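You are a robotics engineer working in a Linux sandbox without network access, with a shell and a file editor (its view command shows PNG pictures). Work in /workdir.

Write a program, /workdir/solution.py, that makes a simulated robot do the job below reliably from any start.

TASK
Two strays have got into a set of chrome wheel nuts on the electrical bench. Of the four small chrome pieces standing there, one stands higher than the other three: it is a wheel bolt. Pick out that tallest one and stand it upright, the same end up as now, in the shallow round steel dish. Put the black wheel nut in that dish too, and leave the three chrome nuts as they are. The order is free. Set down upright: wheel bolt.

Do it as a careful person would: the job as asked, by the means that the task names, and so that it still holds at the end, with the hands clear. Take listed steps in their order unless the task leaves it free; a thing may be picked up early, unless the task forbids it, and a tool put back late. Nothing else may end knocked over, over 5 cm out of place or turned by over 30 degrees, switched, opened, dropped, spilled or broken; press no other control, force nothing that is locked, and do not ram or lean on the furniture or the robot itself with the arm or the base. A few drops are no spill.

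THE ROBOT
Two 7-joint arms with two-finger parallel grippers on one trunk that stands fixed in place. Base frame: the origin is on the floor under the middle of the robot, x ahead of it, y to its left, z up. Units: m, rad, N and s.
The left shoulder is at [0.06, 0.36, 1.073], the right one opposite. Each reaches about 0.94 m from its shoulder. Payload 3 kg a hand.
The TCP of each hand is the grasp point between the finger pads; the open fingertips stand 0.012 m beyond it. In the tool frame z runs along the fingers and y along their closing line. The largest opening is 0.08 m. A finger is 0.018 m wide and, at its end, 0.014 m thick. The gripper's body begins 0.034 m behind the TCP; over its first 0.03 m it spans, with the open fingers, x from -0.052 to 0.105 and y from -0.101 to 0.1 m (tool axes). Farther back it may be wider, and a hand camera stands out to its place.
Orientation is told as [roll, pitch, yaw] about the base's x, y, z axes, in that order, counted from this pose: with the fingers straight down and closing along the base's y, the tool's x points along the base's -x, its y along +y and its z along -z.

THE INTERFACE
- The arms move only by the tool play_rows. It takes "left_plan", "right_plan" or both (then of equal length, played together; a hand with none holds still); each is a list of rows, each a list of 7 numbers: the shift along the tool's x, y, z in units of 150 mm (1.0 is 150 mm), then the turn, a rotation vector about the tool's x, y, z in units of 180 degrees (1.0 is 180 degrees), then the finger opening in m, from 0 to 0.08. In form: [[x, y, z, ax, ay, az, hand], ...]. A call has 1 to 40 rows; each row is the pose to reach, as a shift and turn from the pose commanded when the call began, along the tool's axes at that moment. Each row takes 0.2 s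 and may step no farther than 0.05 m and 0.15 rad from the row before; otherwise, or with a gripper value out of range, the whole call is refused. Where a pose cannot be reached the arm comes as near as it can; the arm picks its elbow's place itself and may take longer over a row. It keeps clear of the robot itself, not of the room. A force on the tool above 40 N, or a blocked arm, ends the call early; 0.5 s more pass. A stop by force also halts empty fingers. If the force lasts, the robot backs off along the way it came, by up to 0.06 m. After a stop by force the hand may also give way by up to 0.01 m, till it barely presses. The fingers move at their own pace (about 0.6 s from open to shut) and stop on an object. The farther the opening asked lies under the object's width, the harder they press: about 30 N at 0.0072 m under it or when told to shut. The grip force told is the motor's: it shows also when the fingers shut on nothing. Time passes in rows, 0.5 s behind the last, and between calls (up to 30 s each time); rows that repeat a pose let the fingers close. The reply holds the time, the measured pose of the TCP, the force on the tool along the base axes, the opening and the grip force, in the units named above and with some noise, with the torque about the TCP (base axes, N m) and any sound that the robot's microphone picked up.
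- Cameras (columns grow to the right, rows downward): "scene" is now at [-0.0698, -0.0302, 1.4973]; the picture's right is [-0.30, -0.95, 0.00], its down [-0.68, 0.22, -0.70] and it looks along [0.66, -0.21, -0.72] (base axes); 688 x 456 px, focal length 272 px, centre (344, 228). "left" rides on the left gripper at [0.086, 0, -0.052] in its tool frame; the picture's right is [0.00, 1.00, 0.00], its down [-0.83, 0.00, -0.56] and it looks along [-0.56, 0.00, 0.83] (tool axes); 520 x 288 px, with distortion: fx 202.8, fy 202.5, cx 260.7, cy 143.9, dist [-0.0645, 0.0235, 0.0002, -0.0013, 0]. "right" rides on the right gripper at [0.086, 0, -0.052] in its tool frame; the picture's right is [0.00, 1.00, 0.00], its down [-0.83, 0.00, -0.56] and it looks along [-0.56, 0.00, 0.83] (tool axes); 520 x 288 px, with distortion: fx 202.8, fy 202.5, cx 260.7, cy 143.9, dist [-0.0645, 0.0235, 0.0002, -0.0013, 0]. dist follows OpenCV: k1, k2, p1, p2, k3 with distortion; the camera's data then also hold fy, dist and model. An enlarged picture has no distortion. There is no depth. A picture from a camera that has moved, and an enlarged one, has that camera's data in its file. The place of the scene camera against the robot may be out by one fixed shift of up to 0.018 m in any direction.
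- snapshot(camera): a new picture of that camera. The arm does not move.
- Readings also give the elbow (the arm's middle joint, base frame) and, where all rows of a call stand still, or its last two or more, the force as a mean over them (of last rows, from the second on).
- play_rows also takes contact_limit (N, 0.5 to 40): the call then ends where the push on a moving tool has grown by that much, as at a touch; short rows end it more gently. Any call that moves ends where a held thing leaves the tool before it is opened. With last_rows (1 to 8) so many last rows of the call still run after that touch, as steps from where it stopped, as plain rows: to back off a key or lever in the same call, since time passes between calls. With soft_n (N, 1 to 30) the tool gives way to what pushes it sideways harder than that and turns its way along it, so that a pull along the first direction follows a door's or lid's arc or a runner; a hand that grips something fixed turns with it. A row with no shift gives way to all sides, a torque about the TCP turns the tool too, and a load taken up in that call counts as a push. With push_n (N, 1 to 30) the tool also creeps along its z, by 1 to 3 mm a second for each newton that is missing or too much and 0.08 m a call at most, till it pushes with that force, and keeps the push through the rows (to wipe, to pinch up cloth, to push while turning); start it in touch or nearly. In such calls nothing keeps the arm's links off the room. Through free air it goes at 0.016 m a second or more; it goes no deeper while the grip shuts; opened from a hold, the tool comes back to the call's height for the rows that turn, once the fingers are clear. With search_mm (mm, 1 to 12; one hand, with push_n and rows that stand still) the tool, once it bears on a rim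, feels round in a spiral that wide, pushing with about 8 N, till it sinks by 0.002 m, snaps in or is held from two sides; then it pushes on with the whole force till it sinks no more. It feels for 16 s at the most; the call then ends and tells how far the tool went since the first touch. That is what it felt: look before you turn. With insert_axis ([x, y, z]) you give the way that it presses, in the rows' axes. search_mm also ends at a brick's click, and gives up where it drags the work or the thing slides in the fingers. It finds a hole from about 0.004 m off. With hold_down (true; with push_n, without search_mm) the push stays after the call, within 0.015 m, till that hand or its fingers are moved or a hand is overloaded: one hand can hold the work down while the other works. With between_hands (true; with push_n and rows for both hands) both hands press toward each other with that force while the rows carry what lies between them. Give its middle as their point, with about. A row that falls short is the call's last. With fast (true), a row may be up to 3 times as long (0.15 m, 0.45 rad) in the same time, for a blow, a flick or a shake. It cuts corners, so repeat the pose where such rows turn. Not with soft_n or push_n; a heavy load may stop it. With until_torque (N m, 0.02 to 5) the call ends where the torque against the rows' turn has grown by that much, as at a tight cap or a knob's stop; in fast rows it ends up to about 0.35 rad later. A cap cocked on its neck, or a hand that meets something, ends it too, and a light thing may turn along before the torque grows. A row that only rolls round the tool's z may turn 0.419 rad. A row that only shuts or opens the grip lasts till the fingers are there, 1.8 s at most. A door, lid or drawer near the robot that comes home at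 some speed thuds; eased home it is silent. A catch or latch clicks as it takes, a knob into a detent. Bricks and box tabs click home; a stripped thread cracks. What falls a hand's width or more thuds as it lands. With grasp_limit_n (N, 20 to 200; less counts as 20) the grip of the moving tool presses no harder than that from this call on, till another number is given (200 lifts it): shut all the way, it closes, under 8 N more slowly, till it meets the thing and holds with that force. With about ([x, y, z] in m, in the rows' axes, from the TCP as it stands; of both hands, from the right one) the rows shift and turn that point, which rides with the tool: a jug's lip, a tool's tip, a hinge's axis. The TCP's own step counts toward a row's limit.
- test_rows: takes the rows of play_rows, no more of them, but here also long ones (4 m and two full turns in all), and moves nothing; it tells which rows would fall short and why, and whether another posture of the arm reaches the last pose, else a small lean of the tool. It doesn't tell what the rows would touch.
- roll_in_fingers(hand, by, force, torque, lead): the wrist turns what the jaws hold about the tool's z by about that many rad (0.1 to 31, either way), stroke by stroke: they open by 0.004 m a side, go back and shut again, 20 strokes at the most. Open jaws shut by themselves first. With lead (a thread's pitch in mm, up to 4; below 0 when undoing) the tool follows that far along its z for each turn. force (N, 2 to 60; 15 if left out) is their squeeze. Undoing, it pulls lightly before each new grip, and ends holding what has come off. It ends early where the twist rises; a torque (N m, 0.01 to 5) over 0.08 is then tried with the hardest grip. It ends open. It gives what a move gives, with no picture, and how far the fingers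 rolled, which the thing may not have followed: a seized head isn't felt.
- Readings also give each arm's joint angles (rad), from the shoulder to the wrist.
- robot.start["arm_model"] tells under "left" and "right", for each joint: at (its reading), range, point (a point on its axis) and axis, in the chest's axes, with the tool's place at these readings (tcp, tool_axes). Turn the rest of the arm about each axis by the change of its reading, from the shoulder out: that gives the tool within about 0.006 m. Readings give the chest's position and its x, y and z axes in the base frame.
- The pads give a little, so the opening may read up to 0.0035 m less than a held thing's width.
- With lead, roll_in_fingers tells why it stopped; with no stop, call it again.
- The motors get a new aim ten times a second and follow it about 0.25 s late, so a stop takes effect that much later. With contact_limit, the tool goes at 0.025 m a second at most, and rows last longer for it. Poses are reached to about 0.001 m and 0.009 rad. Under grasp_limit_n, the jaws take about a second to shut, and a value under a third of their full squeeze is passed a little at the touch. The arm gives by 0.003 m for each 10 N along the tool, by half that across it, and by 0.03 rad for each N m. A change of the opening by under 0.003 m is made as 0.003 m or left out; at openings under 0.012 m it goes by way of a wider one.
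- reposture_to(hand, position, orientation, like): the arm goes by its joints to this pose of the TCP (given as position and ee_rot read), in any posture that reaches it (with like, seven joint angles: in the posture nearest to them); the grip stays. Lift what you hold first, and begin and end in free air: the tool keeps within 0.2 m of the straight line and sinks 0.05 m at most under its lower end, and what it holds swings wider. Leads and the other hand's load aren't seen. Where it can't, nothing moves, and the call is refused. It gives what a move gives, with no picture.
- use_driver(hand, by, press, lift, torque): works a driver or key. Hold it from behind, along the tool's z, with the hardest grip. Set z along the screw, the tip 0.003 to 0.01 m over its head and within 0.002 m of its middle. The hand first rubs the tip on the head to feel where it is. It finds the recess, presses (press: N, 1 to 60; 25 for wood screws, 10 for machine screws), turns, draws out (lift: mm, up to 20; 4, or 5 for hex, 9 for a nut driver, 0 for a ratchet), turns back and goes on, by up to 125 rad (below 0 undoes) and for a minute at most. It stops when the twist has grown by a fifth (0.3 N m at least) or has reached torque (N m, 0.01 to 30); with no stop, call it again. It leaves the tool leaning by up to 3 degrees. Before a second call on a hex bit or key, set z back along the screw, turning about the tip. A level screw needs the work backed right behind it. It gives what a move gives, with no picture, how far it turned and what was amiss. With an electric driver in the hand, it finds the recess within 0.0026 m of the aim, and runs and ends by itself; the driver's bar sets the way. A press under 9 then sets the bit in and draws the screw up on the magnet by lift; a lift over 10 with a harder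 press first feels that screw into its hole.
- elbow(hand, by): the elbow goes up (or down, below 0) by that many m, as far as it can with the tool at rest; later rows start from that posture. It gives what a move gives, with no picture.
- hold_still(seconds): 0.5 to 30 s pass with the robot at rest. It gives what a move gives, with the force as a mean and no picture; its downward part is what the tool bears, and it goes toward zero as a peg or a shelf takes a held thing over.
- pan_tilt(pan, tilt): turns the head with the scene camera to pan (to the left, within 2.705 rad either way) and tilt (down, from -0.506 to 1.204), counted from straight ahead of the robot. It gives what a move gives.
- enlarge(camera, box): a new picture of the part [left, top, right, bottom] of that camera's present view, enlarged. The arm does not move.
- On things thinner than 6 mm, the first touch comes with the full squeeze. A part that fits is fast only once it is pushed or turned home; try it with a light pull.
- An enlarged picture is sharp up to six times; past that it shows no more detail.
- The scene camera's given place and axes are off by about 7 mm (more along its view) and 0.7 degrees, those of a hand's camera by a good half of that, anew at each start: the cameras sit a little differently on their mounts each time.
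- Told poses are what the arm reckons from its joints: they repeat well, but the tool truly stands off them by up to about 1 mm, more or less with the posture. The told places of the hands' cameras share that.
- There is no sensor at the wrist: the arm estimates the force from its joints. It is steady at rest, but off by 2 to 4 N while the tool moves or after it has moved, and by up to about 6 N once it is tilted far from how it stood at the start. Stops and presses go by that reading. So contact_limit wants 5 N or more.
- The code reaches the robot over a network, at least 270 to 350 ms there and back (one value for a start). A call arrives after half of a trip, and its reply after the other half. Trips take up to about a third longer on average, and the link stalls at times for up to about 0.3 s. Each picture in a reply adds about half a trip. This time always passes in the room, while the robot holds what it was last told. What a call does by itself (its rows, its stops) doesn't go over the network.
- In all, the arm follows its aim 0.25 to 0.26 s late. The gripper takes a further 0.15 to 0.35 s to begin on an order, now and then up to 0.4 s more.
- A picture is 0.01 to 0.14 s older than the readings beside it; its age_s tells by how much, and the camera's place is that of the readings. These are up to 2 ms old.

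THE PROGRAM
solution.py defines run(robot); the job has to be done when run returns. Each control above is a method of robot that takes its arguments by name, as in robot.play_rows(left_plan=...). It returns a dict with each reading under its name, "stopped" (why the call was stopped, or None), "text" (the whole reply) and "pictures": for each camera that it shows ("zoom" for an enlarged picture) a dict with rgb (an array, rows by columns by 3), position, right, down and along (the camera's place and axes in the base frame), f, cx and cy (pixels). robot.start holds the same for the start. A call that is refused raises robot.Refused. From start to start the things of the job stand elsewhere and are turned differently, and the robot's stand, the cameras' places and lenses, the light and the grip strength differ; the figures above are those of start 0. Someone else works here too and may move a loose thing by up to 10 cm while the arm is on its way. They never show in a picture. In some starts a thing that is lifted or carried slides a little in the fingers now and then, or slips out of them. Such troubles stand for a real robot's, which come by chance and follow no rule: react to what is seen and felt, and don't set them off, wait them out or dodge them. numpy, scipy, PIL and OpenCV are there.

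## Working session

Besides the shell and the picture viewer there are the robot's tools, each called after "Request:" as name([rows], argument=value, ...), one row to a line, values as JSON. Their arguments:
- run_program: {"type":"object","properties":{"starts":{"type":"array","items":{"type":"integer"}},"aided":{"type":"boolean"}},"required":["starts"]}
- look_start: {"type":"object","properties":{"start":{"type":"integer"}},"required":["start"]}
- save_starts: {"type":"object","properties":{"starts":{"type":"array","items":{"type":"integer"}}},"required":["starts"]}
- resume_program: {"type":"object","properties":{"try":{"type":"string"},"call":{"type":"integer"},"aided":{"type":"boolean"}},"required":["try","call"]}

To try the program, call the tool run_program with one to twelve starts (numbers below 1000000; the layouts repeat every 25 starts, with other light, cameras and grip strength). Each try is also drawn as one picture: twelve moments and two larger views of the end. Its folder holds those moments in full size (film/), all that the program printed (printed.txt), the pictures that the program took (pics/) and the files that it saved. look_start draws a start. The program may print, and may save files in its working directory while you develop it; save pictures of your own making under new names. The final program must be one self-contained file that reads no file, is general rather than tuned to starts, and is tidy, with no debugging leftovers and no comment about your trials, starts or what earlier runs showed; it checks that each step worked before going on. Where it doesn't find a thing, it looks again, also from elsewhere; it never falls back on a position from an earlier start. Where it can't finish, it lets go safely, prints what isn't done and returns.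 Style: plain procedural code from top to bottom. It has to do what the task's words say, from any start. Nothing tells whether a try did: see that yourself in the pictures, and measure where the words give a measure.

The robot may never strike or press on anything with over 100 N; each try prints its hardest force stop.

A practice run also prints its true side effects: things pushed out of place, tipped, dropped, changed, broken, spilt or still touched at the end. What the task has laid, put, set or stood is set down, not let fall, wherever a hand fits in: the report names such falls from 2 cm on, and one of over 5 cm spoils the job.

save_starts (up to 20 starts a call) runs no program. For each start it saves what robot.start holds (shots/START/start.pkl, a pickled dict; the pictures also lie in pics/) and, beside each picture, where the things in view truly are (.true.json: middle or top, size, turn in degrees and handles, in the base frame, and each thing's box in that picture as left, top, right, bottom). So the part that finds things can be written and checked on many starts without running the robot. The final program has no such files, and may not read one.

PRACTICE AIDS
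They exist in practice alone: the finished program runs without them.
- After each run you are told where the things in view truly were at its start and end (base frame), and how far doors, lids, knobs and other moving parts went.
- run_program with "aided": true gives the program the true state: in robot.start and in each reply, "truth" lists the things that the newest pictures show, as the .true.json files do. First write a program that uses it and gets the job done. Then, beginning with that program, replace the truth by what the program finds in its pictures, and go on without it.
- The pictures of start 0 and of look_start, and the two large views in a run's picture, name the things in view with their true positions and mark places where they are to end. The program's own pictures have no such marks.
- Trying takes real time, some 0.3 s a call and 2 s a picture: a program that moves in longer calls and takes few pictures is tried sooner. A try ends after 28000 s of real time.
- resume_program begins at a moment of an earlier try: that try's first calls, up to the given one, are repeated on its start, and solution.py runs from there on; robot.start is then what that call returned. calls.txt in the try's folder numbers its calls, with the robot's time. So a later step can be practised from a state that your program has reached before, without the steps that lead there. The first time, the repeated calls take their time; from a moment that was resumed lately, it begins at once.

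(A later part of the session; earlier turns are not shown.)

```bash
    for kind in [kind for kind in STRAYS if kind not in strays]:
        for tumbled in (False, True):
            small = (tops > (0.014 if tumbled else 0.6 * SHAPES[kind]["height"])) & (tops < 0.063)
            guesses = candidates(views, kind, spots[::4, ::4][small[::4, ::4]], tumbled, 0.0015, 1)
            piece = confirm(robot, guesses, count > 0 or tumbled)
            if piece:
                strays[kind] = piece
                away = segment_distance(spots + (middle(piece)[2] - BENCH) * UP, *core_of(piece))
                heights[(away < 0.024) & (heights < 2 * rest_height(kind, piece["axis"]) + 0.015)] = 0
                break
    solid = (np.arange(MAP_SHAPE[2]) * MAP_CELL < heights[..., None] + 0.001) & (heights[..., None] > 0)
    field = (ndimage.distance_transform_edt(~solid) - ndimage.distance_transform_edt(solid)) * MAP_CELL
    return dict(field=field - np.sign(field) * MAP_CELL / 2, front=front, dish=dish, strays=strays, failed=[], turned=None)


''')

between('def distance(scene',None,'''def distance(scene, points, kind):
    """Distance of points from the clutter, the dish's wall and the stray of the other kind."""
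    cells = np.moveaxis((points - MAP_CORNER) / MAP_CELL, -1, 0)
    room = ndimage.map_coordinates(scene["field"], cells, order=1, mode="nearest")
    section = np.stack([apart(points, scene["dish"]["spot"]), points[..., 2] - BENCH], -1)
    room = np.minimum(room, segment_distance(section, np.array([0.05, 0.002]), np.array([0.058, 0.048])) - 0.002)
    for other in scene["strays"].values():
        if other["kind"] != kind:
            room = np.minimum(room, segment_distance(points, *core_of(other)) - PIECE_RADIUS)
    return room


def clearance(scene, hand, poses, kind, gap, hold=None, slide=0.0):
    """The least room round the hand, its wrist and what it holds, were that to slide down a little."""
    axes = tool_axes(poses)

    def placed(points):
        return poses[:, None, :3] + points @ axes.transpose(0, 2, 1)

    centre, offset = wrist(hand, poses)
    across = 0.05 * np.cross(axes[..., 2], offset)
    links = np.stack([centre - across, centre + across, centre - 0.088 * offset, poses[:, :3] - 0.15 * axes[..., 2]], 1)
    room = distance(scene, placed(np.vstack(finger_points(gap))), kind).min(1)
    for points, radius in [(placed(body_points()), 0.0), (links, 0.055)]:
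        room = np.minimum(room, np.minimum(distance(scene, points, kind), points[..., 2] - BENCH).min(1) - radius)
    if hold:
        core = hold["middle"] + np.linspace(-1, 1, 5)[:, None] * hold["axis"] * (SHAPES[kind]["height"] / 2 - 0.008)
        room = np.minimum(room, distance(scene, placed(core) - slide * UP, kind).min(1) - PIECE_RADIUS)
    return room


def pose_costs(scene, hand, poses, kind, gap, least, hold=None):
    """Low for roomy and easy poses, infinite for those out of reach or with less than the least room."""
    reach = np.maximum(stretch(hand, poses), stretch(hand, poses + 0.07 * RISE))
    turn = twist(hand, poses)
    costs = np.full(len(poses), np.inf)
    fair = (reach < REACH) & (turn > -3.55) & (turn < 1.95)
    if fair.any():
        room = clearance(scene, hand, poses[fair], kind, gap, hold)
        effort = 0.1 * np.exp((reach - REACH) / 0.01) + 0.01 * np.abs(turn + 3) + 0.1 * (poses[:, 4] + 0.3) ** 2
        costs[fair] = np.where(room > least, np.exp(-room / 0.006) + effort[fair], np.inf)
    return costs


def grip_width(kind, endwise):
    return SHAPES[kind]["height" if endwise else "width"]


def grasp_poses(hand, piece, lean, endwise=False):
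    """Poses that take a standing piece by its upper part, or a lying one across its axis or end to end."""
    shape = SHAPES[piece["kind"]]
    if standing(piece["axis"]):
        point, headings = piece["spot"] + shape["grip_at"] * UP, SIDE[hand] * HEADINGS
    else:
        point = piece["spot"] + piece["axis"] * [1, 1, 0] * (0 if endwise else shape["grip_lying"])
        point[2] += 0.001 + 0.012 * np.cos(lean) + 0.009 * abs(np.sin(lean))
        headings = np.arctan2(piece["axis"][1], piece["axis"][0]) + np.pi * (np.arange(-3, 3) + endwise / 2)
        headings = headings[np.abs(SIDE[hand] * headings - HEADINGS.mean()) < 3.1]
    return np.array([np.r_[point, heading, lean] for heading in headings])


def hold_of(piece, pose, endwise):
    """How a piece sits in the hand, in tool axes, once it is gripped at this pose."""
    axes = tool_axes(pose)
    return dict(kind=piece["kind"], middle=(middle(piece) - pose[:3]) @ axes, axis=piece["axis"] @ axes,
                width=grip_width(piece["kind"], endwise))


def place_poses(hand, hold, lean, spots):
    """For each spot and heading, the pose that sets the held piece down there; and the piece's axis."""
    poses = np.c_[np.zeros((len(HEADINGS), 3)), SIDE[hand] * HEADINGS, np.full(len(HEADINGS), lean)]
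    offsets, axes = tool_axes(poses) @ hold["middle"], tool_axes(poses) @ hold["axis"]
    poses = np.tile(poses, (len(spots), 1, 1))
    poses[..., :3] = spots[:, None] + rest_height(hold["kind"], axes[0]) * UP - offsets
    return poses.reshape(-1, 5), np.tile(axes, (len(spots), 1))


def dish_spots(scene, piece):
    """Spots on the dish's floor, with their costs. The nut should leave room for the bolt across from it."""
    centre = scene["dish"]["spot"] + DISH_FLOOR * UP
    radii, angles = grid([0.01, 0.017, 0.024], np.radians(np.arange(0, 360, 30))).T
    spots = centre + radii[:, None] * level(angles)
    if piece["kind"] == "bolt":
        return spots, 4 * radii
    costs = []
    for spot, angle in zip(spots, angles):
        later = dict(scene, strays={"nut": dict(piece, spot=spot, axis=UP)})
        bolt = dict(kind="bolt", spot=centre - 0.024 * level(angle), axis=UP)
        poses = {hand: np.vstack([grasp_poses(hand, bolt, lean)[::2] for lean in LEANS[LEANS < 0.1]]) for hand in SIDE}
        gap = grip_width("bolt", False) + RELEASE_MARGIN
        costs.append(min(2.0, *(pose_costs(later, hand, poses[hand], "bolt", gap, 0.0).min() for hand in SIDE)))
    return spots, np.array(costs)


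def bench_spots(scene, piece):
    """Free spots on the bench, well in from its edge and near the piece and the dish, with their costs."""
    spots = grid(scene["front"] + np.arange(0.05, 0.2, 0.02), np.arange(-0.4, 0.41, 0.02), [BENCH])
    spots = spots[apart(spots, scene["dish"]["spot"]) > 0.09]
    free = np.minimum(distance(scene, spots + 0.01 * UP, piece["kind"]), spots[:, 0] - scene["front"])
    costs = 3 * np.exp(-free / 0.025) + 2 * (spots[:, 0] - scene["front"])
    costs += 0.7 * apart(spots, piece["spot"]) + 0.7 * apart(spots, scene["dish"]["spot"])
    best = np.argsort(costs)[:40:2]
    return spots[best], costs[best]


def picks_for(scene, piece, least):
    """For each hand and lean, the best ways to take a piece, as (cost, hand, pose, endwise)."""
    picks, upright = [], standing(piece["axis"])
    for hand in SIDE:
        for lean, endwise in grid(LEANS, [0] if upright else [0, 1]):
            poses = grasp_poses(hand, piece, lean, endwise)
            gap = grip_width(piece["kind"], endwise) + APPROACH_MARGIN
            costs = pose_costs(scene, hand, poses, piece["kind"], gap, least) + 0.3 * endwise
            for failed in scene["failed"]:
                costs += np.linalg.norm((poses - failed) * [50, 50, 50, 2, 3], axis=1) < 1
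            for index in np.argsort(costs)[:1 if upright else 2]:
                if np.isfinite(costs[index]):
                    picks.append((costs[index], hand, poses[index], endwise))
    return picks


def plans_for(scene, piece, aim, least):
    """Ways to move a piece: into the "dish", or onto the bench to "stand" it up or "turn" it to the robot."""
    spots, spot_costs = (dish_spots if aim == "dish" else bench_spots)(scene, piece)
    lying = not standing(piece["axis"])
    plans = []
    for pick_cost, hand, pick, endwise in picks_for(scene, piece, least):
        hold = hold_of(piece, pick, endwise)
        lean = np.arctan2(-hold["axis"][0], -hold["axis"][2]) if aim == "stand" else pick[4]
        if abs(lean) > 1 or (aim == "stand" and endwise):
            continue
        places, axes = place_poses(hand, hold, lean, spots)
        swing = np.abs(places[:, 3] - pick[3])
        effort = pick_cost + np.repeat(spot_costs, len(HEADINGS)) + 0.03 * swing
        allowed = np.flatnonzero((swing < 2.9) & ((axes[:, 0] < -0.93) | (aim != "turn" or not lying)))
        # The rim can keep a leaning hand from bringing a lying nut right down to the floor.
        for short in (0.0, 0.01) if aim == "dish" and lying else (0.0,):
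            poses = places[allowed] + short * RISE
            costs = pose_costs(scene, hand, poses, piece["kind"], hold["width"] + RELEASE_MARGIN, -0.003, hold)
            costs += effort[allowed] + 40 * short
            if np.isfinite(costs).any():
                plans.append(dict(cost=costs.min(), aim=aim, hand=hand, pick=pick, endwise=endwise,
                                  place=poses[costs.argmin()], short=short))
    return sorted(plans, key=lambda plan: plan["cost"])


def choose_plan(robot, scene, piece):
    """Bring a hand over the piece with a plan that its arm can follow; None if there is none.

    A lying bolt is stood up on the bench first. Where there is no direct way, a piece is moved to a free spot.
    """
    direct = "stand" if piece["kind"] == "bolt" and not standing(piece["axis"]) else "dish"
    for least in (0.001, -0.004):
        for aim in [direct] if scene["turned"] == piece["kind"] else [direct, "turn"]:
            for plan in plans_for(scene, piece, aim, least)[:4]:
                hand, pick, place = plan["hand"], plan["pick"], plan["place"]
                if not bring(robot, hand, high(hand, *pick[:2], *pick[3:])):
                    continue
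                lifted = np.linspace(pick, place, 8) + 0.05 * RISE
                rows = rows_to(hand, np.vstack([pick + 0.07 * RISE, pick, lifted, place]), OPEN)
                if "fall short" not in robot.test_rows(**{hand + "_plan": rows})["text"]:
                    return plan
    return None


def clear_heights(scene, hand, poses, kind, gap, hold=None):
    """The poses, each raised till there is room to spare round the hand and what it holds."""
    poses = poses.copy()
    for _ in range(50):
        tight = (clearance(scene, hand, poses, kind, gap, hold, slide=0.012) < 0.01) & (poses[:, 2] < TRAVEL)
        if not tight.any():
            break
        poses[tight, 2] += 0.005
    return poses


def route(scene, hand, hold, start, end):
    """Poses from a grip to over the end pose, above bare bench where that can be, and clear of all on the way."""
    corners = grid(np.arange(scene["front"] + 0.04, max(start[0], end[0]) + 0.05, 0.02), np.linspace(start[1], end[1], 9))
    options = []
    for corner in [(start[:2] + end[:2]) / 2, *corners]:
        legs = apart(start, corner), apart(corner, end)
        via = np.r_[corner, (start + (end - start) * legs[0] / max(sum(legs), 1e-6))[2:]]
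        poses = np.vstack([start, line(start, via, 0.015), line(via, end, 0.015)]) + 0.03 * RISE
        cells = ((poses[:, :2] - MAP_CORNER[:2]) / MAP_CELL).T
        bare = np.minimum(ndimage.map_coordinates(scene["field"][..., 2], cells, order=1), poses[:, 0] - scene["front"])
        risk = sum(legs) * np.mean(1 + 10 * np.exp(-bare / 0.02))
        options.append((risk + (stretch(hand, poses).max() > REACH + 0.004), poses))
    poses = clear_heights(scene, hand, min(options, key=lambda option: option[0])[1], hold["kind"], hold["width"], hold)
    steps = np.abs(np.arange(len(poses)) - np.arange(len(poses))[:, None])
    poses[:, 2] = (poses[:, 2] - 0.015 * np.maximum(steps - 1, 0)).max(1)
    poses = np.array([within_reach(hand, pose) for pose in poses])
    return np.vstack([line(start, poses[0], 0.015), poses[1:]])


# ---------------------------------------------------------------- handling

def holding(hand):
    return opening(hand) > 0.007


def pick_up(robot, scene, piece, plan):
    """Close in on a piece by sight and grip it. Returns the pose of the grip and the hold, or None."""
    hand, pick, endwise = plan["hand"], plan["pick"], plan["endwise"]
    width = grip_width(piece["kind"], endwise)
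    hover = clear_heights(scene, hand, pick[None] + 0.06 * RISE, piece["kind"], OPEN)[0]
    if not move(robot, hand, within_reach(hand, hover), OPEN, step=0.025):
        return None
    seen = refine([close_up(robot, hand, middle(piece), 0.045)], piece, 0.014)
    if seen["score"] < 0.55:
        return None
    options = grasp_poses(hand, seen, pick[4], endwise)
    pick = options[np.abs(options[:, 3] - pick[3]).argmin()]
    gap = width + APPROACH_MARGIN
    move(robot, hand, within_reach(hand, np.r_[pick[:2], hover[2], pick[3:]]), gap)
    for _ in range(2):
        if not is_at(hand, pick):
            move(robot, hand, pick, gap, step=0.004, contact_limit=10)
    if np.linalg.norm((pose_now(hand) - pick)[:3]) > 0.004:
        return None
    between = refine([close_up(robot, hand, middle(seen), 0.04)], seen, 0.02)
    if between["score"] > 0.65 and apart(between["spot"], seen["spot"]) > 0.005:
        return None
    if abs(set_fingers(robot, hand, 0.0) - width + 0.001) > 0.004:
        set_fingers(robot, hand, gap)
        return None
    return pick, hold_of(seen, pick, endwise)


def carry(robot, scene, hand, hold, end):
    """Bring the held piece over a pose. False if it slipped out or the arm was stopped."""
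    return follow(robot, hand, route(scene, hand, hold, pose_now(hand), end), 0.0) and holding(hand)


def lower(robot, hand, place, past):
    """Lower the held piece till it touches, at most this far past the pose. False if it is lost or blocked.

    A piece that has slid down in the fingers touches early; an early touch counts once it repeats.
    """
    move(robot, hand, place + 0.012 * RISE, 0.0, step=0.004, contact_limit=7)
    touch = np.inf
    for _ in range(4):
        if holding(hand):
            move(robot, hand, place - past * RISE, 0.0, step=0.001, contact_limit=5)
        earlier, touch = touch, pose_now(hand)[2] - place[2]
        if not holding(hand) or touch < 0.003 or abs(touch - earlier) < 0.002:
            break
        move(robot, hand, pose_now(hand) + 0.004 * RISE, 0.0)
    return holding(hand) and touch < 0.025


def transfer(robot, scene, piece, plan):
    """Move a piece as planned. True if it was set down there; else it is left, put back or was lost."""
    hand, place = plan["hand"], plan["place"].copy()
    grip = pick_up(robot, scene, piece, plan)
    if grip is None:
        scene["failed"].append(plan["pick"])
        return False
    pick, hold = grip
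    fine = carry(robot, scene, hand, hold, place)
    if fine and plan["aim"] == "dish":
        dish = refine([close_up(robot, hand, middle(scene["dish"]), 0.1)], scene["dish"], 0.02)
        place[:3] += dish["spot"] - scene["dish"]["spot"]
        fine = dish["score"] > 0.35 and move(robot, hand, np.r_[place[:2], pose_now(hand)[2], place[3:]], 0.0)
    fine = fine and lower(robot, hand, place, 0.0 if plan["short"] else 0.004)
    if not fine and holding(hand):
        scene["failed"].append(plan["pick"])
        if carry(robot, scene, hand, hold, pick):
            lower(robot, hand, pick, 0.004)
        elif holding(hand):
            lower(robot, hand, np.r_[pose_now(hand)[:2], pick[2], pose_now(hand)[3:]], 0.004)
    for _ in range(3):
        if set_fingers(robot, hand, hold["width"] + RELEASE_MARGIN) > hold["width"] + RELEASE_MARGIN - 0.002:
            break
    return fine


def in_dish(scene, kind):
    piece = scene["strays"].get(kind)
    return piece is not None and apart(piece["spot"], scene["dish"]["spot"]) < 0.045


def look_again(robot, scene, kind, point):
    """See what came of handling a piece that was last at this point. False if the bench needs a new survey."""
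    expected = {other for other in STRAYS if other != kind and in_dish(scene, other)}
    dish, contents = scene["dish"], {}
    if apart(point, dish["spot"]) < 0.15:
        dish, contents = inspect_dish(robot, dish)
        if dish is None or not expected <= set(contents):
            return False
    scene["dish"] = dish
    scene["strays"].update(contents)
    scene["strays"][kind] = contents.get(kind) or search_near(robot, scene, kind, point)
    return scene["strays"][kind] is not None


def run(robot):
    readings.update(robot.start)
    for hand in SIDE:
        position, axes = measured(hand)
        camera = as_view(robot.start["pictures"][hand])
        cameras[hand] = dict(camera, eye=(camera["eye"] - position) @ axes, axes=camera["axes"] @ axes,
                             shift=np.zeros(3), calibrated=False)

    scene, surveys, set_down, undone = None, 0, set(), list(STRAYS)
    for _ in range(MAX_STEPS):
        while scene is None and surveys < MAX_SURVEYS:
            scene = survey(robot, surveys)
            surveys += 1
        if scene is None:
            break
        placed = [kind for kind in STRAYS if in_dish(scene, kind) and (kind == "nut" or standing(scene["strays"][kind]["axis"]))]
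        undone = [kind for kind in STRAYS if kind not in placed or kind not in set_down]
        if not undone:
            break

        plan = None
        for kind in [kind for kind in undone if kind in scene["strays"]]:
            plan = choose_plan(robot, scene, scene["strays"][kind])
            if plan:
                break
            if kind in placed:
                set_down.add(kind)
        if plan is None:
            scene = scene if set_down.issuperset(undone) and set(placed).issuperset(undone) else None
            continue

        moved = transfer(robot, scene, scene["strays"][kind], plan)
        set_down = set_down | {kind} if moved and plan["aim"] == "dish" else set_down - {kind}
        scene["turned"] = kind if moved and plan["aim"] == "turn" else None
        if not look_again(robot, scene, kind, pose_now(plan["hand"])[:3]):
            scene = None

    for hand in SIDE:
        park(robot, hand)
    for kind in undone:
        print(f"Not done: the {SHAPES[kind]['name']} was not seen set down in the dish as asked.")
''')
s=s.replace('''def lying_axes(kind''','''def core_of(piece):
    """Ends of the line round which a piece is a rod of PIECE_RADIUS."""
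    half = piece["axis"] * (SHAPES[piece["kind"]]["height"] / 2 - 0.008)
    return middle(piece) - half, middle(piece) + half


def lying_axes(kind''')
s=s.replace('''REACH = 0.71
''','''REACH = 0.71
APPROACH_MARGIN = 0.011
RELEASE_MARGIN = 0.008
SURVEY_BOX = (60, 0, 460, 222)
MAX_STEPS = 16
MAX_SURVEYS = 4
''')
s=s.replace('''DISH_FLOOR = 0.014
''','''DISH_FLOOR = 0.014
PIECE_RADIUS = 0.0115
BLACK = 0.38
STRAYS = ("nut", "bolt")
''')
s=s.replace('grip_at=0.038, width=0.012, lying_height=0.008, sag=0.1,','width=0.012, grip_at=0.038,\n        lying_height=0.008, grip_lying=0.012, sag=0.1,').replace('grip_at=0.025, width=0.021, lying_height=0.01, sag=0.0,','width=0.021, grip_at=0.025,\n        lying_height=0.01, grip_lying=-0.004, sag=0.0,')
open('dev/core.py','w').write(s)

w=open('dev/wrap.py').read()
i=w.index('def _scene'); j=w.index('_run = run')
w=w[:i]+'''def _scene(r, *a):
    if r is None: return 'NONE'
    _E.append(dict(r, field=None, strays=dict(r['strays']), H=((r['field'] < 0) * np.arange(56)).max(2).astype('u1')))
    return f"{_f(r['dish'])} front {r['front']:.3f} | " + ' | '.join(_f(t) for t in r['strays'].values())
_watch('survey', _scene)
_watch('calibrate', lambda r, rb, h: f"{h} {np.round(cameras[h]['shift']*1000,1)} {cameras[h]['calibrated']}")
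_watch('candidates', lambda r, v, k, s, *a: f"{len(s)} seeds: " + ' | '.join(_f(t) for t in r[:3]) if len(s) > 1 else None)
_watch('identify', lambda r, v, k, s, t: (_f(dict(r, brightness=brightness(v, r))) + f" asnut {refine(v, dict(r, kind='nut', axis=UP), 0.014)['score']:.2f}") if r else 'none ' + k)
_watch('inspect_dish', lambda r, *a: str(_f(r[0])))
_watch('refine', lambda r, v, t, s: _f(r) + f" moved {1000*apart(r['spot'],t['spot']):.1f}" if len(v) == 1 else None)
def _plan(r, rb, sc, p):
    if r is None: return 'NONE ' + _f(p)
    k = p['kind']; h = hold_of(p, r['pick'], r['endwise'])
    c = [1000 * clearance(sc, r['hand'], q[None], k, h['width'] + m, hh)[0] for q, m, hh in ((r['pick'], APPROACH_MARGIN, None), (r['place'], RELEASE_MARGIN, h))]
    return f"{k} {r['aim']} {r['hand']} cost {r['cost']:.2f} short {r['short']} end {r['endwise']} pick {np.round(r['pick'],3).tolist()} place {np.round(r['place'],3).tolist()} room {c[0]:.1f} {c[1]:.1f}"
_watch('choose_plan', _plan)
_watch('route', lambda r, *a: f"{len(r)} rows z " + ' '.join(f"{1000*(z-BENCH):.0f}" for z in r[::3, 2]))
_watch('follow', lambda r, rb, h, g, gap, **k: None if r else f"FAIL {h} miss {np.round(pose_now(h)-g[-1],4).tolist()} gap {readings[h+'_finger_gap']} F {readings[h+'_wrist_force']} {k} J {readings[h+'_joint angles'] if not readings['stopped'] else ''}")
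_watch('set_fingers', lambda r, rb, h, g: f"{g:.3f} -> {r}")
_watch('pick_up', lambda r, *a: 'ok' if r is not None else 'NONE')
_watch('lower', lambda r, rb, h, p, past: f"{r} dz {1000*(pose_now(h)[2]-p[2]):.1f} F {readings[h+'_wrist_force']}")
_watch('transfer', lambda r, *a: str(r))
_watch('look_again', lambda r, *a: str(r))
globals().update(_OPT.get('set', {}))
'''+w[j:]
w=w.replace("z = getattr(s.r, n)(**k)\n","""try: z = getattr(s.r, n)(**k)
            except s.Refused as e: _log('   REFUSED', n, str(e)[:200]); raise
            if n == 'reposture_to' and _OPT.get('joints'): _log('   repo', np.round(k['like'], 2).tolist(), z[k['hand'] + '_joint angles'])
""").replace("('survey', 'inspect_dish', 'pick_up', 'transfer', 'calibrate')","('survey', 'inspect_dish', 'pick_up', 'transfer', 'calibrate', 'search_near', 'confirm')").replace("_run = run","_watch('search_near', lambda r, *a: str(_f(r)))\n_watch('confirm', lambda r, *a: None)\n_run = run")
w=w.replace("_pk.dump(_V, open","_pk.dump([dict(v, rgb=cv2.imencode('.jpg', v['rgb'], [cv2.IMWRITE_JPEG_QUALITY, 98])[1]) for v in _V], open")
open('dev/wrap.py','w').write(w)
o=open('dev/off.py').read()
o=o.replace("def load(run): return pickle.load(open(f'runs/{run}/views.pkl','rb'))","""def load(run):
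    V=pickle.load(open(f'runs/{run}/views.pkl','rb'))
    for d in V:
        if d['rgb'].ndim<3: d['rgb']=cv2.imdecode(d['rgb'],1)
    return V""")
open('dev/off.py','w').write(o)
E
cat > /tmp/p1.py <<'E'
import sys; sys.path.insert(0,'dev')
from off import *
# replay the first survey of an old run through the new code
class R:
    class Refused(Exception): pass
    def test_rows(s,**k): return {'text':'ok'}
for r in [0,3,1,6]:
    V=load(f'008_start{r}'); Q=[view(d) for d in V if d['tag']=='survey'][:24]; D=[view(d) for d in V if d['tag']=='inspect_dish']
    pic=C.picture
    for h in C.SIDE: C.cameras[h]=dict(calibrated=True)
    C.bring=lambda *a:True; C.move=lambda *a,**k:True; C.picture=lambda *a:Q.pop(0)
    C.look_round=lambda *a:D[:3]
    def conf(rb,g,t): print('   guesses',[fmt(x) for x in g[:3]]); return g[0] if g else None
    C.confirm=conf
    t=time.time(); sc=C.survey(R(),0); C.picture=pic; print(r,time.time()-t,fmt(sc['dish']),sc['front'])
    for k in C.STRAYS:
        t=time.time(); P=C.plans_for(sc,sc['strays'][k],'dish',0.001); p=P[0]
        h=C.hold_of(sc['strays'][k],p['pick'],0)
        print('  ',k,f"{time.time()-t:.1f}s",len(P),p['hand'],round(p['cost'],2),p['pick'].round(3),p['place'].round(3),[round(1000*C.clearance(sc,p['hand'],q[None],k,h['width']+m)[0],1) for q,m in((p['pick'],.011),(p['place'],.008))])
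        t=time.time(); rt=C.route(sc,p['hand'],h,p['pick'],p['place']); print('     route',f"{time.time()-t:.1f}s",len(rt),(rt[::4,:3]).round(3).tolist())
        sc['strays'][k]=dict(sc['strays'][k],spot=np.r_[p['place'][:2],.874])
    pickle.dump(sc,open(f'/tmp/sc{r}.pkl','wb'))
    if r==0:
        for i in range(0,len(D),3):
            d=C.refine(D[i:i+3],sc['dish'],0.03); seeds=d['spot']+C.grid([-0.026, 0, 0.026], [-0.026, 0, 0.026], [.014])
            if i in(0,3,18,21,24,len(D)-3): print(i,[fmt(C.identify(D[i:i+3],k,seeds,True)) for k in C.STRAYS],[fmt(x) for x in C.candidates(D[i:i+3],'bolt',seeds,True,.0012)[:2]])
E
python3 /tmp/p1.py
```

```text
   guesses ['nut@[0.7588, -0.2517, 0.86] ax[0.0, 0.0, 1.0] s1.01 b-1.00']
   guesses ['bolt@[0.7778, -0.0195, 0.86] ax[0.0, 0.0, 1.0] s0.51 b-1.00', 'bolt@[0.7118, 0.3022, 0.86] ax[0.0, 0.0, 1.0] s0.44 b-1.00', 'bolt@[0.71, 0.0022, 0.86] ax[0.0, 0.0, 1.0] s0.35 b-1.00']
0 15.803154945373535 dish@[0.8918, 0.0251, 0.86] ax[0.0, 0.0, 1.0] s0.72 b-1.00 0.6895114290961
   nut 0.4s 7 right 1.85 [ 0.759 -0.252  0.885  3.142 -0.785] [ 0.887  0.016  0.899  3.665 -0.785] [np.float64(21.5), np.float64(0.7)]
     route 0.0s 29 [[0.759, -0.252, 0.895], [0.762, -0.224, 0.917], [0.768, -0.167, 0.919], [0.775, -0.111, 0.921], [0.781, -0.054, 0.958], [0.788, 0.002, 0.964], [0.831, 0.016, 0.962], [0.887, 0.016, 0.932]]
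   bolt 0.2s 17 left 0.75 [ 0.778 -0.02   0.898 -0.873  0.698] [ 0.88   0.046  0.912 -1.047  0.698] [np.float64(16.8), np.float64(7.5)]
     route 0.0s 12 [[0.778, -0.02, 0.908], [0.794, 0.001, 0.945], [0.838, 0.031, 0.977]]
0 [None, None] ['bolt@[0.856, 0.0293, 0.874] ax[1.0, 0.0, -0.1] s0.28 b-1.00']
3 [None, None] ['bolt@[0.8546, 0.0308, 0.874] ax[0.96, -0.26, -0.1] s0.28 b-1.00', 'bolt@[0.8532, 0.0624, 0.874] ax[0.0, 0.0, 1.0] s0.27 b-1.00']
18 [None, 'bolt@[0.8918, 0.0469, 0.874] ax[0.0, 0.0, 1.0] s0.53 b-1.00'] ['bolt@[0.8926, 0.0469, 0.874] ax[0.0, 0.0, 1.0] s0.50 b-1.00', 'bolt@[0.8554, 0.0279, 0.874] ax[1.0, 0.0, -0.1] s0.27 b-1.00']
21 [None, 'bolt@[0.8918, 0.047, 0.874] ax[0.0, 0.0, 1.0] s0.62 b-1.00'] ['bolt@[0.8918, 0.047, 0.874] ax[0.0, 0.0, 1.0] s0.54 b-1.00', 'bolt@[0.8742, 0.0624, 0.874] ax[0.0, 0.0, 1.0] s0.28 b-1.00']
24 [None, 'bolt@[0.892, 0.047, 0.874] ax[0.0, 0.0, 1.0] s0.61 b-1.00'] ['bolt@[0.892, 0.047, 0.874] ax[0.0, 0.0, 1.0] s0.51 b-1.00', 'bolt@[0.8744, 0.0624, 0.874] ax[0.0, 0.0, 1.0] s0.30 b-1.00']
42 ['nut@[0.8727, 0.0162, 0.874] ax[0.9, 0.44, 0.0] s0.81 b-1.00', 'bolt@[0.8912, 0.0464, 0.874] ax[0.0, 0.0, 1.0] s0.56 b-1.00'] ['bolt@[0.8912, 0.0455, 0.874] ax[0.0, 0.0, 1.0] s0.52 b-1.00', 'bolt@[0.8582, 0.0117, 0.874] ax[0.86, 0.5, -0.1] s0.31 b-1.00']
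   guesses ['nut@[0.684, -0.304, 0.86] ax[0.0, 0.0, 1.0] s1.00 b-1.00']
   guesses ['bolt@[0.7665, 0.0612, 0.86] ax[0.0, 0.0, 1.0] s0.55 b-1.00', 'bolt@[0.7005, 0.2995, 0.86] ax[0.0, 0.0, 1.0] s0.44 b-1.00', 'bolt@[0.7005, 0.0005, 0.86] ax[0.0, 0.0, 1.0] s0.41 b-1.00']
3 15.68058443069458 dish@[0.9141, -0.0305, 0.86] ax[0.0, 0.0, 1.0] s0.84 b-1.00 0.5899084748375428
   nut 0.4s 8 right 2.61 [ 0.684 -0.304  0.885  3.142 -0.698] [ 0.905 -0.035  0.899  3.665 -0.698] [np.float64(27.7), np.float64(4.8)]
     route 0.0s 34 [[0.684, -0.304, 0.895], [0.685, -0.275, 0.916], [0.686, -0.216, 0.918], [0.688, -0.157, 0.92], [0.689, -0.098, 0.922], [0.719, -0.065, 0.924], [0.776, -0.056, 0.93], [0.834, -0.047, 0.962], [0.891, -0.038, 0.953]]
   bolt 0.2s 7 right 1.37 [ 0.767  0.061  0.898  3.142 -0.96 ] [ 0.926 -0.051  0.912  3.316 -0.96 ] [np.float64(16.5), np.float64(-0.1)]
     route 0.0s 18 [[0.767, 0.061, 0.908], [0.782, 0.04, 0.931], [0.814, -0.002, 0.941], [0.857, -0.031, 0.977], [0.912, -0.047, 0.971]]
   guesses ['nut@[0.7188, -0.33, 0.86] ax[0.0, 0.0, 1.0] s1.02 b-1.00']
   guesses ['bolt@[0.7318, 0.2918, 0.86] ax[0.0, 0.0, 1.0] s0.48 b-1.00', 'bolt@[0.7135, 0.2517, 0.86] ax[0.0, 0.0, 1.0] s0.39 b-1.00', 'bolt@[0.7135, -0.0518, 0.86] ax[0.0, 0.0, 1.0] s0.37 b-1.00']
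1 15.75325870513916 dish@[0.7523, -0.1709, 0.86] ax[0.0, 0.0, 1.0] s0.71 b-1.00 0.6913004497082117
   nut 1.4s 20 right 0.23 [ 0.719 -0.33   0.885  2.094 -0.087] [ 0.757 -0.18   0.899  2.094 -0.087] [np.float64(41.7), np.float64(15.7)]
     route 0.0s 16 [[0.719, -0.33, 0.895], [0.736, -0.311, 0.918], [0.771, -0.274, 0.938], [0.763, -0.22, 0.965]]
   bolt 0.3s 13 left 0.49 [ 0.732  0.292  0.898 -2.618 -0.436] [ 0.732 -0.159  0.912 -3.84  -0.436] [np.float64(11.2), np.float64(10.2)]
     route 0.0s 36 [[0.732, 0.292, 0.909], [0.733, 0.277, 0.959], [0.739, 0.219, 0.95], [0.745, 0.16, 0.952], [0.751, 0.102, 0.934], [0.757, 0.043, 0.936], [0.763, -0.015, 0.938], [0.768, -0.073, 0.955], [0.755, -0.125, 0.975]]
   guesses ['nut@[0.7952, -0.0448, 0.86] ax[0.0, 0.0, 1.0] s1.04 b-1.00']
   guesses ['bolt@[0.8118, 0.2282, 0.86] ax[0.0, 0.0, 1.0] s0.48 b-1.00', 'bolt@[0.7682, 0.39, 0.86] ax[0.0, 0.0, 1.0] s0.39 b-1.00', 'bolt@[0.77, 0.29, 0.86] ax[0.0, 0.0, 1.0] s0.38 b-1.00']
6 15.416009187698364 dish@[0.9149, 0.0729, 0.86] ax[0.0, 0.0, 1.0] s0.76 b-1.00 0.6909331520907426
   nut 0.4s 9 left 1.67 [ 0.795 -0.045  0.885 -3.84  -0.785] [ 0.925  0.073  0.899 -3.665 -0.785] [np.float64(12.1), np.float64(-0.9)]
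     route 0.0s 16 [[0.795, -0.045, 0.895], [0.817, -0.025, 0.918], [0.859, 0.014, 0.963], [0.899, 0.051, 0.95]]
   bolt 0.2s 9 left 0.35 [ 0.812  0.228  0.898 -2.618 -0.611] [ 0.891  0.073  0.912 -3.142 -0.611] [np.float64(27.7), np.float64(10.2)]
     route 0.0s 16 [[0.812, 0.228, 0.908], [0.811, 0.202, 0.931], [0.835, 0.154, 0.943], [0.867, 0.108, 0.975]]
```

```bash
cd /workdir; ls -la . dev runs | head -100; wc -l dev/core.py; cat dev/build.sh
```

```text
.:
total 72
drwxr-xr-x  8 agent agent  4096 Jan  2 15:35 .
drwxr-xr-x 22 root  root   4096 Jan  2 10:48 ..
drwxr-xr-x  2 agent agent  4096 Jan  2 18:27 dev
drwxr-xr-x  2 agent agent  4096 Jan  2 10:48 pics
drwxr-xr-x 28 agent agent  4096 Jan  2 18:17 runs
drwxr-xr-x 17 agent agent  4096 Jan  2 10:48 shots
-rw-r--r--  1 agent agent 39536 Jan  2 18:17 solution.py
drwxr-xr-x  3 agent agent  4096 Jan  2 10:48 start0
drwxr-xr-x  2 agent agent  4096 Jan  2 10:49 view

dev:
total 140
drwxr-xr-x 2 agent agent  4096 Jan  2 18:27 .
drwxr-xr-x 8 agent agent  4096 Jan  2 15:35 ..
-rw-r--r-- 1 agent agent  5703 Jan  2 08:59 aided1.py
-rwxr-xr-x 1 agent agent   187 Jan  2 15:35 build.sh
-rw-r--r-- 1 agent agent 43974 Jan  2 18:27 core.py
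-rw-r--r-- 1 agent agent 38463 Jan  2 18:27 core_v1.py
-rw-r--r-- 1 agent agent  1472 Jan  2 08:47 lib0.py
-rw-r--r-- 1 agent agent   590 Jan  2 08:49 mont.py
-rw-r--r-- 1 agent agent  1176 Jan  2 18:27 off.py
-rw-r--r-- 1 agent agent   700 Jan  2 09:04 show.py
-rw-r--r-- 1 agent agent  1675 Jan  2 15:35 t1.py
-rw-r--r-- 1 agent agent  4858 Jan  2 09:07 vis.py
-rw-r--r-- 1 agent agent  4742 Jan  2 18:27 wrap.py

runs:
total 112
drwxr-xr-x 28 agent agent 4096 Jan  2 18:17 .
drwxr-xr-x  8 agent agent 4096 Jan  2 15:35 ..
drwxr-xr-x  2 agent agent 4096 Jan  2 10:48 002_start0
drwxr-xr-x  2 agent agent 4096 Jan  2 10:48 003_start0
drwxr-xr-x  2 agent agent 4096 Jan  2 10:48 004_start4
drwxr-xr-x  2 agent agent 4096 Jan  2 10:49 005_start2
drwxr-xr-x  2 agent agent 4096 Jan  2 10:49 005_start4
drwxr-xr-x  2 agent agent 4096 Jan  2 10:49 006_start0
drwxr-xr-x  2 agent agent 4096 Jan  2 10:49 006_start1
drwxr-xr-x  2 agent agent 4096 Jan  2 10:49 006_start10
drwxr-xr-x  2 agent agent 4096 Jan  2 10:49 006_start11
drwxr-xr-x  2 agent agent 4096 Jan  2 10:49 006_start3
drwxr-xr-x  2 agent agent 4096 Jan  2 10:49 006_start5
drwxr-xr-x  2 agent agent 4096 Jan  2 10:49 006_start6
drwxr-xr-x  2 agent agent 4096 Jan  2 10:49 006_start7
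drwxr-xr-x  2 agent agent 4096 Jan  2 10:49 006_start8
drwxr-xr-x  2 agent agent 4096 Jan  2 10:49 006_start9
drwxr-xr-x  2 agent agent 4096 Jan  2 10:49 007_start25
drwxr-xr-x  2 agent agent 4096 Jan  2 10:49 007_start28
drwxr-xr-x  2 agent agent 4096 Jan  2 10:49 007_start31
drwxr-xr-x  2 agent agent 4096 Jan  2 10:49 007_start37
drwxr-xr-x  2 agent agent 4096 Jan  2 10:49 007_start38
drwxr-xr-x  2 agent agent 4096 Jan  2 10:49 007_start39
drwxr-xr-x  3 agent agent 4096 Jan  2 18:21 008_start0
drwxr-xr-x  3 agent agent 4096 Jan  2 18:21 008_start1
drwxr-xr-x  3 agent agent 4096 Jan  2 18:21 008_start3
drwxr-xr-x  3 agent agent 4096 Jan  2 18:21 008_start6
drwxr-xr-x  4 agent agent 4096 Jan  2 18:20 009_start6
936 dev/core.py
#!/bin/bash
cd /workdir; (cat dev/core.py; [ -n "$1" ] && echo "_OPT = $1"; cat dev/wrap.py; [ -n "$2" ] && cat $2) > solution.py; python3 -m py_compile solution.py && rm -rf __pycache__
```

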